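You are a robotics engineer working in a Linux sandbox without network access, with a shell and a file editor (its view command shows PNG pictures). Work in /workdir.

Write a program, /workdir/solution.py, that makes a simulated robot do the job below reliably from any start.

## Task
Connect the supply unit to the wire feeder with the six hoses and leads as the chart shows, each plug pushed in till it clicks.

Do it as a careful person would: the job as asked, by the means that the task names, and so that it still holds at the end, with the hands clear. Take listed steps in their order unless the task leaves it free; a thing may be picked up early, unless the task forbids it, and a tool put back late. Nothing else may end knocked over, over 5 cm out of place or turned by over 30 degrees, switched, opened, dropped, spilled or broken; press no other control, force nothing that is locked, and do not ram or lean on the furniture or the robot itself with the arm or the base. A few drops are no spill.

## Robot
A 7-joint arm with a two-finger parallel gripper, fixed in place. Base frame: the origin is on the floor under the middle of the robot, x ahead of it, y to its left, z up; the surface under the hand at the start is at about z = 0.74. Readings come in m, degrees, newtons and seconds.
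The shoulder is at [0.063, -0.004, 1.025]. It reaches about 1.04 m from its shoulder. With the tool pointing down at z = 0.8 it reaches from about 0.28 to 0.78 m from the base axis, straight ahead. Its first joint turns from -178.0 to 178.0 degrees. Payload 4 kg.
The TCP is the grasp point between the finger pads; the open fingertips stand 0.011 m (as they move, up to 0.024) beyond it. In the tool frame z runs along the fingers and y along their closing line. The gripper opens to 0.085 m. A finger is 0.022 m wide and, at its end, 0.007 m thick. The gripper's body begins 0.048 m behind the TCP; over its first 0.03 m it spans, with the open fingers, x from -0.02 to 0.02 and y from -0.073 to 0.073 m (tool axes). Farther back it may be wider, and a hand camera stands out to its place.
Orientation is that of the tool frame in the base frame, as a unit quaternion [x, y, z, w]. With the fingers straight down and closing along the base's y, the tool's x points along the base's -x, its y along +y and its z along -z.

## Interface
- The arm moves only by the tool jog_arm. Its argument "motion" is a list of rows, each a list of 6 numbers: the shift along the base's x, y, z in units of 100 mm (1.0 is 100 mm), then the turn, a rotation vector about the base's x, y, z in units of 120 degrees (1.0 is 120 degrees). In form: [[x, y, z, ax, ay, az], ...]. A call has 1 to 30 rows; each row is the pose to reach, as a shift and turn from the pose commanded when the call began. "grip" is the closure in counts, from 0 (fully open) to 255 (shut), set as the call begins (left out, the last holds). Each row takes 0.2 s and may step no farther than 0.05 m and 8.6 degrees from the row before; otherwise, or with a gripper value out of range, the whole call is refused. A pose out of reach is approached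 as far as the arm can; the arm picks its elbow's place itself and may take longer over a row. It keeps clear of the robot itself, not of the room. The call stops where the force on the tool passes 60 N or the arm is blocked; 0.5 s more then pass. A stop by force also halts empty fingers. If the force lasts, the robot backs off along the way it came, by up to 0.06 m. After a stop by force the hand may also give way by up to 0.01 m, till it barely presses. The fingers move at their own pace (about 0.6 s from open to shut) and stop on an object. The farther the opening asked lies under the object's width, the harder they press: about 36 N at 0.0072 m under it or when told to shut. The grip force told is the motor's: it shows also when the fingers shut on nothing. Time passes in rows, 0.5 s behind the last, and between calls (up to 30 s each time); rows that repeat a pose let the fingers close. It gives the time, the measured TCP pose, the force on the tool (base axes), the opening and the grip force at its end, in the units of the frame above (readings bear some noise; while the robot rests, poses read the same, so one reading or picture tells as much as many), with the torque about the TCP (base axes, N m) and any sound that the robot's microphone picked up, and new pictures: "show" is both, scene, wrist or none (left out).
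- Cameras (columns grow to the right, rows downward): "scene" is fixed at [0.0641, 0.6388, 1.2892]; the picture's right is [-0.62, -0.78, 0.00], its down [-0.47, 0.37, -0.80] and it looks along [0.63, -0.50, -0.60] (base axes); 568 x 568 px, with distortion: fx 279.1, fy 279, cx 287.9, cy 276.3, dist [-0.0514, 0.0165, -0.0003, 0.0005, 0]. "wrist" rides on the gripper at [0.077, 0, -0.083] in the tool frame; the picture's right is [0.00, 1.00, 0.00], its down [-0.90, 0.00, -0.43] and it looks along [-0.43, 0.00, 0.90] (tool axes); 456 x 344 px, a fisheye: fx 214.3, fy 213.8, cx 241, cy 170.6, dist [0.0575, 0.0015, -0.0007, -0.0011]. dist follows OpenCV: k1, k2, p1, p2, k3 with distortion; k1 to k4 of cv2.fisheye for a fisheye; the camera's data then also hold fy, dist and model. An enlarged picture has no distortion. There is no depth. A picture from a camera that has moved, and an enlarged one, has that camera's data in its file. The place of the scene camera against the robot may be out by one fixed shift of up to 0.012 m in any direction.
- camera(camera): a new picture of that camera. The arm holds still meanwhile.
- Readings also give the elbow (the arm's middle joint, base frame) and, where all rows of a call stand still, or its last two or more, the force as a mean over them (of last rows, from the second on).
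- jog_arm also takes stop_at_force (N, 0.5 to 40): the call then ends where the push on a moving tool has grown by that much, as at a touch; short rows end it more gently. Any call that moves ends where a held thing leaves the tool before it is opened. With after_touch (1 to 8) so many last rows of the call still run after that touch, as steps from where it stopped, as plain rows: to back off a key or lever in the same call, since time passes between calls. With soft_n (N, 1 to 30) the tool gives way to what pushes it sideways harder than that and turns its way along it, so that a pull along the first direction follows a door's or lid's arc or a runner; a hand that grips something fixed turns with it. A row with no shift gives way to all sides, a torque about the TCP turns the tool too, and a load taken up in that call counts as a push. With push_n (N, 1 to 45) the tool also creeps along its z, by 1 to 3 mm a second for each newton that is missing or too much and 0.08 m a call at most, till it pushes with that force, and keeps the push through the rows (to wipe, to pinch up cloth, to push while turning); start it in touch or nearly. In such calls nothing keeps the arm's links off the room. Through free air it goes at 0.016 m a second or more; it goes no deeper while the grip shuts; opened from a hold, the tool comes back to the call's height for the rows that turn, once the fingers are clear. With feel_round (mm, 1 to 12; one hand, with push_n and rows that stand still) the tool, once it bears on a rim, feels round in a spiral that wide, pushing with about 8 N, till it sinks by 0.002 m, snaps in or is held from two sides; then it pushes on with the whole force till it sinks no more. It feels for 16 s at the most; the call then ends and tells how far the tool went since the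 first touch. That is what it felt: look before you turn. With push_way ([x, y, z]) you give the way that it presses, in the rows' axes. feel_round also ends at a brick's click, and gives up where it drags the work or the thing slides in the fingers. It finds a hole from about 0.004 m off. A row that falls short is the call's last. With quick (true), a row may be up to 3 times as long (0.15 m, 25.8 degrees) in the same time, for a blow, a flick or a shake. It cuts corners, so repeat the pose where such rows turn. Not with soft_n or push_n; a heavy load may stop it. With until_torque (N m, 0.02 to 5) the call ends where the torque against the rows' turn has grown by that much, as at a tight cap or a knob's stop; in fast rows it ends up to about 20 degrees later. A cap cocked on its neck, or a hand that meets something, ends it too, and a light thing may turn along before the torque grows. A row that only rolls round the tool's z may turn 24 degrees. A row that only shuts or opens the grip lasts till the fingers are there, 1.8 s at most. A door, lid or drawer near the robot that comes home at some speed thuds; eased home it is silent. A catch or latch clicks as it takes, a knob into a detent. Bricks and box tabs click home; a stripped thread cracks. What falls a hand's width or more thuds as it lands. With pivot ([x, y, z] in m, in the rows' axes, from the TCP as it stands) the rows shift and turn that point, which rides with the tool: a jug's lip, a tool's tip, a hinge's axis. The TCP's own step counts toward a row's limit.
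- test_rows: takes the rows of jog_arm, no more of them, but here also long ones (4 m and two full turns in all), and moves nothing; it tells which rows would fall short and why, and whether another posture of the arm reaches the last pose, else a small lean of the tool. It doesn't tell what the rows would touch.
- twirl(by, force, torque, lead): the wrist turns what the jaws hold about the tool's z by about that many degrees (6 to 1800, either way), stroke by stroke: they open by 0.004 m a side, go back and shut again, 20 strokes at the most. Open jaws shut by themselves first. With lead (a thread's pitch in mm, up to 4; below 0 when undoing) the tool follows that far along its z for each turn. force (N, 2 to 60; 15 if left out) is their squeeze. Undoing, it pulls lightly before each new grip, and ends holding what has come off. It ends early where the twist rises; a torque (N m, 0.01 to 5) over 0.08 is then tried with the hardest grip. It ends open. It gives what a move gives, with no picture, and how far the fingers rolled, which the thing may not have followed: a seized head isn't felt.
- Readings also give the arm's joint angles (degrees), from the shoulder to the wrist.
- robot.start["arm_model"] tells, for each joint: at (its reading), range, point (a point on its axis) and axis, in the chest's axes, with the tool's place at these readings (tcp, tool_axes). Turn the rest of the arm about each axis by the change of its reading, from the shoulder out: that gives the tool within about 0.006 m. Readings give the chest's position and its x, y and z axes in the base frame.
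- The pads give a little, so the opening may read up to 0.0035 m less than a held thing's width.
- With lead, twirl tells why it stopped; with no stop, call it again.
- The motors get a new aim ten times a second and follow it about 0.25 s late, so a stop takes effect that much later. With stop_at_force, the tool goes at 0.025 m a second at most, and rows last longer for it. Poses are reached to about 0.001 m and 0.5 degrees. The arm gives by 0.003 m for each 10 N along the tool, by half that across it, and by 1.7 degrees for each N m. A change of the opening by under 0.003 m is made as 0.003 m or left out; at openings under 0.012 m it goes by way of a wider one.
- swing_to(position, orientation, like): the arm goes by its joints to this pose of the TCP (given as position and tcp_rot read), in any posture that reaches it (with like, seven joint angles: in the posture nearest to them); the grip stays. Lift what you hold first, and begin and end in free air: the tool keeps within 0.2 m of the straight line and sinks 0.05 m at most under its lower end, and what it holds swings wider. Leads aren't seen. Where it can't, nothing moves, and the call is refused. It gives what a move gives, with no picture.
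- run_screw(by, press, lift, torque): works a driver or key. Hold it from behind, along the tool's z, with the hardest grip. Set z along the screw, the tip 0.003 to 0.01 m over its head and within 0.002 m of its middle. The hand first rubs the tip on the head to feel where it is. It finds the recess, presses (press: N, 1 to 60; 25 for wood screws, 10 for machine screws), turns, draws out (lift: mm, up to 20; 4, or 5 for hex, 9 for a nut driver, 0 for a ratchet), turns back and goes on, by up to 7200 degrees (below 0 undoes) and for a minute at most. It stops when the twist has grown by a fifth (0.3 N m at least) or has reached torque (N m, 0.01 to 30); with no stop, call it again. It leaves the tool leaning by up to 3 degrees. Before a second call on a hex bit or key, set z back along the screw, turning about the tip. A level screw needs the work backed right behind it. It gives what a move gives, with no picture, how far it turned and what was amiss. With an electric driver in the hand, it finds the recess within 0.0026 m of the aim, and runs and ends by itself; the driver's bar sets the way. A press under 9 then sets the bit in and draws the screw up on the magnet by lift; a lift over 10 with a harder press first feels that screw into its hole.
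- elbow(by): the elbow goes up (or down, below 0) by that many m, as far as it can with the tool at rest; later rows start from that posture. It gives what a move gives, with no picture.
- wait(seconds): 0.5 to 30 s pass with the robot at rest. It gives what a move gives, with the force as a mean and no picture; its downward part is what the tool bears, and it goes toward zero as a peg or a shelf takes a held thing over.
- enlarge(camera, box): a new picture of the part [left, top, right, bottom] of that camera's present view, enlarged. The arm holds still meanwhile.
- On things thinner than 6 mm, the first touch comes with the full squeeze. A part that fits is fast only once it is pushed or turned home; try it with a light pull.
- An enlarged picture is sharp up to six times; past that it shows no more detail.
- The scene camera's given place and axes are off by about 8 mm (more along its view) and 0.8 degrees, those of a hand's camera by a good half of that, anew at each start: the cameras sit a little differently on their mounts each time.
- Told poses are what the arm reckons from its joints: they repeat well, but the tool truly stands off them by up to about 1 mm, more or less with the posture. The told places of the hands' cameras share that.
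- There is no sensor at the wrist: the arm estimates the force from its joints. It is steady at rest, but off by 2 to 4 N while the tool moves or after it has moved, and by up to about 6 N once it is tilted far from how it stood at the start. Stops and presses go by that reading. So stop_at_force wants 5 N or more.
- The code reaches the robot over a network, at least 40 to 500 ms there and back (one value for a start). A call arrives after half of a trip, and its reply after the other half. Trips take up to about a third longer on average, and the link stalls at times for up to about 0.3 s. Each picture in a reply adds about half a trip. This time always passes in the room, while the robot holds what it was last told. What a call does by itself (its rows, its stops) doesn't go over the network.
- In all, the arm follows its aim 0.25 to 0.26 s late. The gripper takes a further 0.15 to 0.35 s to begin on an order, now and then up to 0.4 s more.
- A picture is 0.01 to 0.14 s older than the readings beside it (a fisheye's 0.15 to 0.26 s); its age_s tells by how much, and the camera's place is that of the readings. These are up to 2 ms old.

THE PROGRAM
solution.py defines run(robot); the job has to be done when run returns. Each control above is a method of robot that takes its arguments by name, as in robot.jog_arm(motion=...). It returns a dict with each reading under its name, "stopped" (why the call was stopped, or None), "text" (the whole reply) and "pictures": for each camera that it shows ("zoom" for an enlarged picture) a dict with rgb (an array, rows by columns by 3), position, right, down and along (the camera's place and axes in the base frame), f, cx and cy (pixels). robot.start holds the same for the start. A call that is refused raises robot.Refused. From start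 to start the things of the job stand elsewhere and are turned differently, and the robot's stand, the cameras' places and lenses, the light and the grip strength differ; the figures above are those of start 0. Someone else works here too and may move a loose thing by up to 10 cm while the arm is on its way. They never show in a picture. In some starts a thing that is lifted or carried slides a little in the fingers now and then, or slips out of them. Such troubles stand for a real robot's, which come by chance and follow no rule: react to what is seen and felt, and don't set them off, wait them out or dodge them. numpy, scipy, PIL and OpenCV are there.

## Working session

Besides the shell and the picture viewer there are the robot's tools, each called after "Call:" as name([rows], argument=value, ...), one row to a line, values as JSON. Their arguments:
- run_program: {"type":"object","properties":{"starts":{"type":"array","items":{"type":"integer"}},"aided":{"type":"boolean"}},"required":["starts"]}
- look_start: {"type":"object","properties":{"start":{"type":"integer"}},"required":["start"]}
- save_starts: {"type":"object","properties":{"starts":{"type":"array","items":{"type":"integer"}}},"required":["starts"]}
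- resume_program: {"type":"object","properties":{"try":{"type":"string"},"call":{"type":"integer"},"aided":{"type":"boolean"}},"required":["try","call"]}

Start 0 reads:
time_s: 0.0
position: [0.3748, 0.2596, 1.1148]
tcp_rot: [0.0, 1.0, 0.0, 0.0]
contact_force: [0.0, 0.0, 0.0]
wrist_torque: [0.0, 0.0, 0.0]
grip_width: 0.0851
grip_force: 0.1
joint angles: [38.7, 13.0, -0.8, 79.0, 0.2, 88.1, 140.5]
elbow: [0.137, 0.0548, 1.4349]
chest position: [0.0, 0.0002, 1.0249]
chest axes: [[1.0, 0.0004, 0.0], [-0.0004, 1.0, 0.0], [0.0, 0.0, 1.0]]
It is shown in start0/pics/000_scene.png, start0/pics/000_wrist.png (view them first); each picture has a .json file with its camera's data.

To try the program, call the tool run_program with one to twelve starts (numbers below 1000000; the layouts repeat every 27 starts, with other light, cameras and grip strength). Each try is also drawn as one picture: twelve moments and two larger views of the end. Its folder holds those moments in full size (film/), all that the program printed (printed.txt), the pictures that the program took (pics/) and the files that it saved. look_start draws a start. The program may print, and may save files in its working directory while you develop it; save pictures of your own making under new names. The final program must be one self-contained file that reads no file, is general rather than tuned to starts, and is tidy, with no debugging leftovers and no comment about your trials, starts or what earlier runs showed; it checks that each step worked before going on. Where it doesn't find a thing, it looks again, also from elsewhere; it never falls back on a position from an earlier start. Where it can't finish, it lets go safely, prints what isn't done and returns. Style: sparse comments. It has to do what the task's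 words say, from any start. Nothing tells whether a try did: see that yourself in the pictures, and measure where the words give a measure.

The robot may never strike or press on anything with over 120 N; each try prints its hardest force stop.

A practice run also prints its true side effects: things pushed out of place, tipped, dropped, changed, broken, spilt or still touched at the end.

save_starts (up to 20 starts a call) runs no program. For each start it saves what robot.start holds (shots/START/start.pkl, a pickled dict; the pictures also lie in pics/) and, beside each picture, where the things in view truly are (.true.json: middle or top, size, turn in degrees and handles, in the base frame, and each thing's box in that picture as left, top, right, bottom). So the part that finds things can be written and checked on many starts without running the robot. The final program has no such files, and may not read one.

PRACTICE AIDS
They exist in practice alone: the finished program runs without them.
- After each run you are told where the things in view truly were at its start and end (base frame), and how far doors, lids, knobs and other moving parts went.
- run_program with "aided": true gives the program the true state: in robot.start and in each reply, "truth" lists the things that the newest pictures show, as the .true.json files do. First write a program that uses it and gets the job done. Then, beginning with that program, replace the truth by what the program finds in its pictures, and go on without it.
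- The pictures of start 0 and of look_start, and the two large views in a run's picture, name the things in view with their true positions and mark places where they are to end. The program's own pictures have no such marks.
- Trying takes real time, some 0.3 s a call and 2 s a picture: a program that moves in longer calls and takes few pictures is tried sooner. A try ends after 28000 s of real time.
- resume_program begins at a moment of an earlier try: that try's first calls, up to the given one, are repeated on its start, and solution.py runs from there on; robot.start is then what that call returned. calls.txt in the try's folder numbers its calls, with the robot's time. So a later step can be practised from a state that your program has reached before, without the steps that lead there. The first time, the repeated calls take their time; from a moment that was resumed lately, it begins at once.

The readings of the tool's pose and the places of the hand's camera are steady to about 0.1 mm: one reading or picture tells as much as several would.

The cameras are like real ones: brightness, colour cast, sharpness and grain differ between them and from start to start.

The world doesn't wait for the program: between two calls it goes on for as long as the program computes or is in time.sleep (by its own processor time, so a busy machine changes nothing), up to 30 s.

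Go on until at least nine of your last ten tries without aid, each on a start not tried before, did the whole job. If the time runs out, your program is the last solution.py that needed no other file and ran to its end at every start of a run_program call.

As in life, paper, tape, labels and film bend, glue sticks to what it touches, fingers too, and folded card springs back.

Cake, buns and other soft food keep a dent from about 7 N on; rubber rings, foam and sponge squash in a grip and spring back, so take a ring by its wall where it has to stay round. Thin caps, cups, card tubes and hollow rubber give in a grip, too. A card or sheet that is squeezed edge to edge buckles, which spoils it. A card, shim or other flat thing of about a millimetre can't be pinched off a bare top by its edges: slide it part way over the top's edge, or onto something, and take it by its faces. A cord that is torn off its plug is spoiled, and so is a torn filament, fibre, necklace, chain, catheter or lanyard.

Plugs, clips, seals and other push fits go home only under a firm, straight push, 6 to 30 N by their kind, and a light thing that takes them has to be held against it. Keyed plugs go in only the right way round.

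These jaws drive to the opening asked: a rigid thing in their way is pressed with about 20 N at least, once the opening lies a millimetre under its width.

```bash
cd /workdir; ls -laR . | head -50; cat start0/pics/*.json; nproc; free -g; python3 -c "import cv2, numpy, scipy; print(cv2.__version__, numpy.__version__, scipy.__version__)"; pip list 2>/dev/null
```

```text
.:
total 16
drwxr-xr-x  4 agent agent 4096 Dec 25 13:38 .
drwxr-xr-x 22 root  root  4096 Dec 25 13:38 ..
drwxr-xr-x  2 agent agent 4096 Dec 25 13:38 pics
drwxr-xr-x  3 agent agent 4096 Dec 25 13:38 start0

./pics:
total 8
drwxr-xr-x 2 agent agent 4096 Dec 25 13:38 .
drwxr-xr-x 4 agent agent 4096 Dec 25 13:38 ..

./start0:
total 12
drwxr-xr-x 3 agent agent 4096 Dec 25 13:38 .
drwxr-xr-x 4 agent agent 4096 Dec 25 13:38 ..
drwxr-xr-x 2 agent agent 4096 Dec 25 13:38 pics

./start0/pics:
total 680
drwxr-xr-x 2 agent agent   4096 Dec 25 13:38 .
drwxr-xr-x 3 agent agent   4096 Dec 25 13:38 ..
-rw-r--r-- 1 agent agent    276 Jan  1  1970 000_scene.json
-rw-r--r-- 1 agent agent 435126 Jan  1  1970 000_scene.png
-rw-r--r-- 1 agent agent    272 Jan  1  1970 000_wrist.json
-rw-r--r-- 1 agent agent 239037 Jan  1  1970 000_wrist.png
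{"position": [0.0641, 0.6388, 1.2892], "right": [-0.6249, -0.7807, 0.0], "down": [-0.4661, 0.373, -0.8023], "along": [0.6263, -0.5013, -0.597], "f": 279.1, "cx": 287.9, "cy": 276.3, "fy": 279.0, "dist": [-0.0514, 0.0165, -0.0003, 0.0005, 0], "model": "radial", "age_s": 0.083}{"position": [0.2975, 0.2592, 1.1971], "right": [-0.0006, 1.0, -0.0004], "down": [0.9024, 0.0007, 0.431], "along": [0.431, -0.0001, -0.9024], "f": 214.3, "cx": 241.0, "cy": 170.6, "fy": 213.8, "dist": [0.0575, 0.0015, -0.0007, -0.0011], "model": "fisheye", "age_s": 0.168}2
               total        used        free      shared  buff/cache   available
Mem:               3           0           3           0           0           3
Swap:              0           0           0
4.12.0 2.3.5 1.16.1
```

View /workdir/start0/pics/000_scene.png

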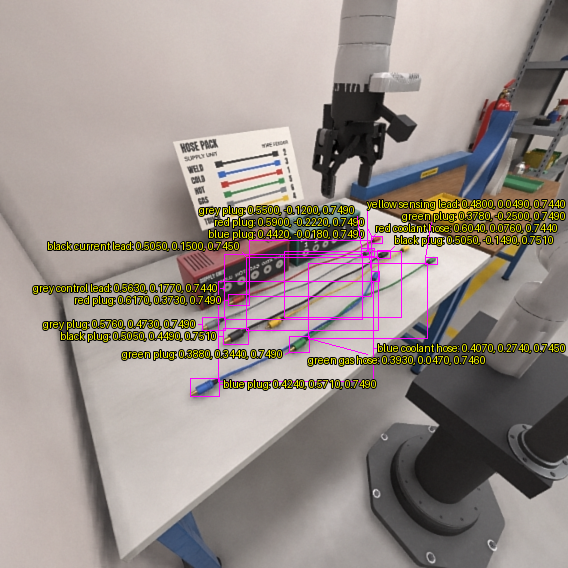

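View /workdir/start0/pics/000_wrist.png

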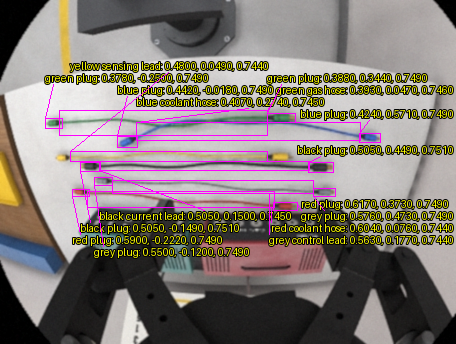

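Call:
save_starts(starts=[0,1,2,3,4,5,6,7,8,9,10,11,12,13,14,15,16,17,18,19])

```text
shots/0: start.pkl, pics/000_scene.true.json, pics/000_wrist.true.json
shots/1: start.pkl, pics/000_scene.true.json, pics/000_wrist.true.json
shots/2: start.pkl, pics/000_scene.true.json, pics/000_wrist.true.json
shots/3: start.pkl, pics/000_scene.true.json, pics/000_wrist.true.json
shots/4: start.pkl, pics/000_scene.true.json, pics/000_wrist.true.json
shots/5: start.pkl, pics/000_scene.true.json, pics/000_wrist.true.json
shots/6: start.pkl, pics/000_scene.true.json, pics/000_wrist.true.json
shots/7: start.pkl, pics/000_scene.true.json, pics/000_wrist.true.json
shots/8: start.pkl, pics/000_scene.true.json, pics/000_wrist.true.json
shots/9: start.pkl, pics/000_scene.true.json, pics/000_wrist.true.json
shots/10: start.pkl, pics/000_scene.true.json, pics/000_wrist.true.json
shots/11: start.pkl, pics/000_scene.true.json, pics/000_wrist.true.json
shots/12: start.pkl, pics/000_scene.true.json, pics/000_wrist.true.json
shots/13: start.pkl, pics/000_scene.true.json, pics/000_wrist.true.json
shots/14: start.pkl, pics/000_scene.true.json, pics/000_wrist.true.json
shots/15: start.pkl, pics/000_scene.true.json, pics/000_wrist.true.json
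shots/16: start.pkl, pics/000_scene.true.json, pics/000_wrist.true.json
shots/17: start.pkl, pics/000_scene.true.json, pics/000_wrist.true.json
shots/18: start.pkl, pics/000_scene.true.json, pics/000_wrist.true.json
shots/19: start.pkl, pics/000_scene.true.json, pics/000_wrist.true.json
```

Call:
look_start(start=1)

```text
time_s: 0.0
position: [0.2231, 0.4019, 1.0402]
tcp_rot: [0.0, 1.0, 0.0, 0.0]
contact_force: [0.0, 0.0, 0.0]
wrist_torque: [0.0, 0.0, 0.0]
grip_width: 0.0852
grip_force: 0.1
joint angles: [65.7, 17.9, -2.8, 86.0, 0.9, 76.1, 111.4]
elbow: [0.1179, 0.1159, 1.4248]
chest position: [0.0001, -0.0001, 1.0248]
chest axes: [[1.0, 0.0, 0.0], [0.0, 1.0, 0.0], [0.0, 0.0, 1.0]]
pictures: runs/002_start1/pics/000_scene.png, runs/002_start1/pics/000_wrist.png
```

```bash
cd /workdir; cat shots/0/pics/000_scene.true.json; echo; cat shots/0/pics/000_wrist.true.json; echo; python3 -c "
import pickle
d=pickle.load(open('shots/0/start.pkl','rb'))
for k,v in d.items():
    if k=='pictures':
        for c,p in v.items(): print(c,{a:(b if a!='rgb' else b.shape) for a,b in p.items()})
    else: print(k,v)
"; ls shots/0 shots/0/pics
```

```text
{"time_s": 0.0, "things": [{"name": "black current lead", "centre": [0.505, 0.15, 0.745], "corners": [[0.505, 0.419, 0.751], [0.505, -0.119, 0.751], [0.505, -0.119, 0.751], [0.505, 0.419, 0.751]], "top_z": 0.752, "box": [246, 257, 378, 330]}, {"name": "black plug", "centre": [0.505, 0.449, 0.751], "size": [0.022, 0.022, 0.064], "yaw": 3.0, "tilt": 90, "foot_top_z": [0.74, 0.762], "box": [223, 328, 248, 344]}, {"name": "black plug", "centre": [0.505, -0.149, 0.751], "size": [0.022, 0.022, 0.064], "yaw": 3.0, "tilt": 90, "foot_top_z": [0.74, 0.762], "box": [377, 250, 390, 258]}, {"name": "blue coolant hose", "centre": [0.407, 0.274,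 0.745], "corners": [[0.422, 0.542, 0.749], [0.432, 0.009, 0.751], [0.432, 0.009, 0.751], [0.422, 0.542, 0.749]], "top_z": 0.752, "box": [218, 281, 373, 381]}, {"name": "blue plug", "centre": [0.424, 0.571, 0.749], "size": [0.018, 0.018, 0.062], "yaw": 176.0, "tilt": 90, "foot_top_z": [0.737, 0.76], "box": [190, 378, 219, 396]}, {"name": "blue plug", "centre": [0.442, -0.018, 0.749], "size": [0.018, 0.018, 0.062], "yaw": 14.0, "tilt": 88, "foot_top_z": [0.737, 0.762], "box": [371, 271, 379, 281]}, {"name": "red coolant hose", "centre": [0.604, 0.076, 0.744], "corners": [[0.592, -0.193, 0.749], [0.592, -0.193, 0.749], [0.616, 0.345, 0.749], [0.616, 0.345, 0.749]], "top_z": 0.75, "box": [249, 240, 371, 296]}, {"name": "red plug", "centre": [0.617, 0.373, 0.749], "size": [0.018, 0.018, 0.062], "yaw": 0.0, "tilt": 90, "foot_top_z": [0.74, 0.758], "box": [228, 294, 249, 305]}, {"name": "red plug", "centre": [0.59, -0.222, 0.749], "size": [0.018, 0.018, 0.062], "yaw": 0.0, "tilt": 90, "foot_top_z": [0.74, 0.758], "box": [371, 236, 382, 243]}, {"name": "green gas hose", "centre": [0.393, 0.047, 0.746], "corners": [[0.389, 0.315, 0.749], [0.379, -0.221, 0.749], [0.379, -0.221, 0.749], [0.389, 0.315, 0.749]], "top_z": 0.75, "box": [308, 263, 427, 338]}, {"name": "green plug", "centre": [0.388, 0.344, 0.749], "size": [0.018, 0.018, 0.062], "yaw": -109.0, "tilt": 90, "foot_top_z": [0.74, 0.758], "box": [289, 336, 309, 352]}, {"name": "green plug", "centre": [0.378, -0.25, 0.749], "size": [0.018, 0.018, 0.062], "yaw": -1.0, "tilt": 90, "foot_top_z": [0.74, 0.758], "box": [425, 257, 437, 264]}, {"name": "grey control lead", "centre": [0.563, 0.177, 0.744], "corners": [[0.552, -0.092, 0.749], [0.552, -0.092, 0.749], [0.575, 0.445, 0.749], [0.575, 0.445, 0.749]], "top_z": 0.75, "box":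 [224, 254, 362, 319]}, {"name": "grey plug", "centre": [0.576, 0.473, 0.749], "size": [0.018, 0.018, 0.059], "yaw": -1.0, "tilt": 90, "foot_top_z": [0.74, 0.758], "box": [202, 317, 225, 330]}, {"name": "grey plug", "centre": [0.55, -0.12, 0.749], "size": [0.018, 0.018, 0.059], "yaw": -1.0, "tilt": 90, "foot_top_z": [0.74, 0.758], "box": [361, 248, 374, 256]}, {"name": "yellow sensing lead", "centre": [0.48, 0.049, 0.744], "corners": [[0.481, 0.318, 0.749], [0.48, -0.22, 0.749], [0.48, -0.22, 0.749], [0.481, 0.318, 0.749]], "top_z": 0.75, "box": [284, 251, 401, 317]}]}
{"time_s": 0.0, "things": [{"name": "black current lead", "centre": [0.505, 0.15, 0.745], "corners": [[0.505, 0.419, 0.751], [0.505, -0.119, 0.751], [0.505, -0.119, 0.751], [0.505, 0.419, 0.751]], "top_z": 0.752, "box": [99, 161, 309, 170]}, {"name": "black plug", "centre": [0.505, 0.449, 0.751], "size": [0.022, 0.022, 0.064], "yaw": 3.0, "tilt": 90, "foot_top_z": [0.74, 0.762], "box": [308, 162, 333, 172]}, {"name": "black plug", "centre": [0.505, -0.149, 0.751], "size": [0.022, 0.022, 0.064], "yaw": 3.0, "tilt": 90, "foot_top_z": [0.74, 0.762], "box": [80, 162, 100, 171]}, {"name": "blue coolant hose", "centre": [0.407, 0.274, 0.745], "corners": [[0.422, 0.542, 0.749], [0.432, 0.009, 0.751], [0.432, 0.009, 0.751], [0.422, 0.542, 0.749]], "top_z": 0.752, "box": [136, 122, 360, 140]}, {"name": "blue plug", "centre": [0.424, 0.571, 0.749], "size": [0.018, 0.018, 0.062], "yaw": 176.0, "tilt": 90, "foot_top_z": [0.737, 0.76], "box": [359, 133, 380, 142]}, {"name": "blue plug", "centre": [0.442, -0.018, 0.749], "size": [0.018, 0.018, 0.062], "yaw": 14.0, "tilt": 88, "foot_top_z": [0.737, 0.762], "box": [117, 136, 137, 147]}, {"name": "red coolant hose", "centre": [0.604, 0.076, 0.744], "corners": [[0.592, -0.193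, 0.749], [0.592, -0.193, 0.749], [0.616, 0.345, 0.749], [0.616, 0.345, 0.749]], "top_z": 0.75, "box": [87, 191, 274, 207]}, {"name": "red plug", "centre": [0.617, 0.373, 0.749], "size": [0.018, 0.018, 0.062], "yaw": 0.0, "tilt": 90, "foot_top_z": [0.74, 0.758], "box": [273, 202, 297, 210]}, {"name": "red plug", "centre": [0.59, -0.222, 0.749], "size": [0.018, 0.018, 0.062], "yaw": 0.0, "tilt": 90, "foot_top_z": [0.74, 0.758], "box": [72, 189, 89, 196]}, {"name": "green gas hose", "centre": [0.393, 0.047, 0.746], "corners": [[0.389, 0.315, 0.749], [0.379, -0.221, 0.749], [0.379, -0.221, 0.749], [0.389, 0.315, 0.749]], "top_z": 0.75, "box": [59, 110, 267, 135]}, {"name": "green plug", "centre": [0.388, 0.344, 0.749], "size": [0.018, 0.018, 0.062], "yaw": -109.0, "tilt": 90, "foot_top_z": [0.74, 0.758], "box": [267, 113, 295, 122]}, {"name": "green plug", "centre": [0.378, -0.25, 0.749], "size": [0.018, 0.018, 0.062], "yaw": -1.0, "tilt": 90, "foot_top_z": [0.74, 0.758], "box": [45, 118, 62, 128]}, {"name": "grey control lead", "centre": [0.563, 0.177, 0.744], "corners": [[0.552, -0.092, 0.749], [0.552, -0.092, 0.749], [0.575, 0.445, 0.749], [0.575, 0.445, 0.749]], "top_z": 0.75, "box": [112, 180, 313, 193]}, {"name": "grey plug", "centre": [0.576, 0.473, 0.749], "size": [0.018, 0.018, 0.059], "yaw": -1.0, "tilt": 90, "foot_top_z": [0.74, 0.758], "box": [313, 188, 335, 196]}, {"name": "grey plug", "centre": [0.55, -0.12, 0.749], "size": [0.018, 0.018, 0.059], "yaw": -1.0, "tilt": 90, "foot_top_z": [0.74, 0.758], "box": [94, 177, 112, 185]}, {"name": "yellow sensing lead", "centre": [0.48, 0.049, 0.744], "corners": [[0.481, 0.318, 0.749], [0.48, -0.22, 0.749], [0.48, -0.22, 0.749], [0.481, 0.318, 0.749]], "top_z": 0.75, "box": [70, 151, 267, 161]}]}
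stopped None
text time_s: 0.0
position: [0.3748, 0.2596, 1.1148]
tcp_rot: [0.0, 1.0, 0.0, 0.0]
contact_force: [0.0, 0.0, 0.0]
wrist_torque: [0.0, 0.0, 0.0]
grip_width: 0.0851
grip_force: 0.1
joint angles: [38.7, 13.0, -0.8, 79.0, 0.2, 88.1, 140.5]
elbow: [0.137, 0.0548, 1.4349]
chest position: [0.0, 0.0002, 1.0249]
chest axes: [[1.0, 0.0004, 0.0], [-0.0004, 1.0, 0.0], [0.0, 0.0, 1.0]]
time_s 0.0
position [0.3748, 0.2596, 1.1148]
tcp_rot [0.0, 1.0, 0.0, 0.0]
contact_force [0.0, 0.0, 0.0]
wrist_torque [0.0, 0.0, 0.0]
grip_width 0.0851
grip_force 0.1
joint angles [38.7, 13.0, -0.8, 79.0, 0.2, 88.1, 140.5]
elbow [0.137, 0.0548, 1.4349]
chest position [0.0, 0.0002, 1.0249]
chest axes [[1.0, 0.0004, 0.0], [-0.0004, 1.0, 0.0], [0.0, 0.0, 1.0]]
scene {'position': array([0.0641, 0.6388, 1.2892]), 'right': array([-0.6249, -0.7807,  0.    ]), 'down': array([-0.4661,  0.373 , -0.8023]), 'along': array([ 0.6263, -0.5013, -0.597 ]), 'f': 279.1, 'cx': 287.9, 'cy': 276.3, 'fy': 279.0, 'dist': array([-0.0514,  0.0165, -0.0003,  0.0005,  0.    ]), 'model': 'radial', 'age_s': 0.083, 'rgb': (568, 568, 3)}
wrist {'position': array([0.2975, 0.2592, 1.1971]), 'right': array([-6.e-04,  1.e+00, -4.e-04]), 'down': array([9.024e-01, 7.000e-04, 4.310e-01]), 'along': array([ 4.310e-01, -1.000e-04, -9.024e-01]), 'f': 214.3, 'cx': 241.0, 'cy': 170.6, 'fy': 213.8, 'dist': array([ 0.0575,  0.0015, -0.0007, -0.0011]), 'model': 'fisheye', 'age_s': 0.168, 'rgb': (344, 456, 3)}
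arm_model {'at': [38.72, 12.98, -0.78, 78.95, 0.18, 88.12, 140.5], 'range': [[-175.0, 175.0], [-126.0, 126.0], [-175.0, 175.0], [2.0, 145.0], [-175.0, 175.0], [-117.0, 117.0], [-175.0, 175.0]], 'point': [[0.06, 0.0, -0.1284], [0.0634, -0.0042, 0.0], [0.1042, 0.0204, 0.205], [0.137, 0.0549, 0.41], [0.2938, 0.1922, 0.403], [0.3754, 0.2597, 0.3994], [0.3751, 0.2597, 0.232]], 'axis': [[0.0, 0.0, 1.0], [-0.6255, 0.7803, 0.0], [-0.1753, -0.1405, -0.9744], [-0.6357, 0.7719, 0.003], [-0.7714, -0.6354, 0.0337], [-0.6358, 0.7719, -0.0001], [0.0007, 0.0007, 1.0]], 'slides': [False, False, False, False, False, False, False], 'tcp': [0.375, 0.2596, 0.0899], 'tool_axes': [[-1.0, 0.0004, 0.0007], [0.0004, 1.0, -0.0007], [-0.0007, -0.0007, -1.0]]}
shots/0:
pics
start.pkl

shots/0/pics:
000_scene.json
000_scene.png
000_scene.true.json
000_wrist.json
000_wrist.png
000_wrist.true.json
```

Call:
save_starts(starts=[20,21,22,23,24,25,26])

```text
shots/20: start.pkl, pics/000_scene.true.json, pics/000_wrist.true.json
shots/21: start.pkl, pics/000_scene.true.json, pics/000_wrist.true.json
shots/22: start.pkl, pics/000_scene.true.json, pics/000_wrist.true.json
shots/23: start.pkl, pics/000_scene.true.json, pics/000_wrist.true.json
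shots/24: start.pkl, pics/000_scene.true.json, pics/000_wrist.true.json
shots/25: start.pkl, pics/000_scene.true.json, pics/000_wrist.true.json
shots/26: start.pkl, pics/000_scene.true.json, pics/000_wrist.true.json
```

View /workdir/shots/0/pics/000_scene.png

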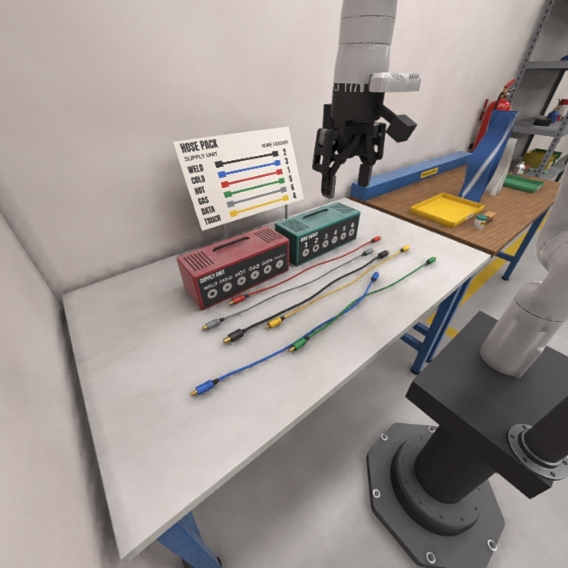

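```bash
cd /workdir; mkdir -p v; cat > mont.py <<'E'
import sys, cv2, numpy as np
def mont(files, out, cols=3, scale=1.0, labels=None):
    ims=[cv2.imread(f) if isinstance(f,str) else f for f in files]
    ims=[cv2.resize(i,None,fx=scale,fy=scale,interpolation=cv2.INTER_CUBIC if scale>1 else cv2.INTER_AREA) for i in ims]
    h=max(i.shape[0] for i in ims); w=max(i.shape[1] for i in ims)
    rows=(len(ims)+cols-1)//cols
    M=np.zeros((rows*h,cols*w,3),np.uint8)
    for k,i in enumerate(ims):
        r,c=divmod(k,cols); M[r*h:r*h+i.shape[0],c*w:c*w+i.shape[1]]=i
        if labels: cv2.putText(M,str(labels[k]),(c*w+4,r*h+16),0,0.55,(0,255,255),2)
    cv2.imwrite(out,M)
if __name__=='__main__':
    out=sys.argv[1]; cols=int(sys.argv[2]); sc=float(sys.argv[3]); f=sys.argv[4:]
    mont(f,out,cols,sc,[x.split('/')[-1][:-4] for x in f])
E
python3 -c "
from mont import *
for k in range(3):
    r=range(9*k,9*k+9)
    mont([f'shots/{i}/pics/000_scene.png' for i in r],f'v/s{k}.png',3,1.0,list(r))
    mont([f'shots/{i}/pics/000_wrist.png' for i in r],f'v/w{k}.png',3,1.0,list(r))
"
```

```text
(no output)
```

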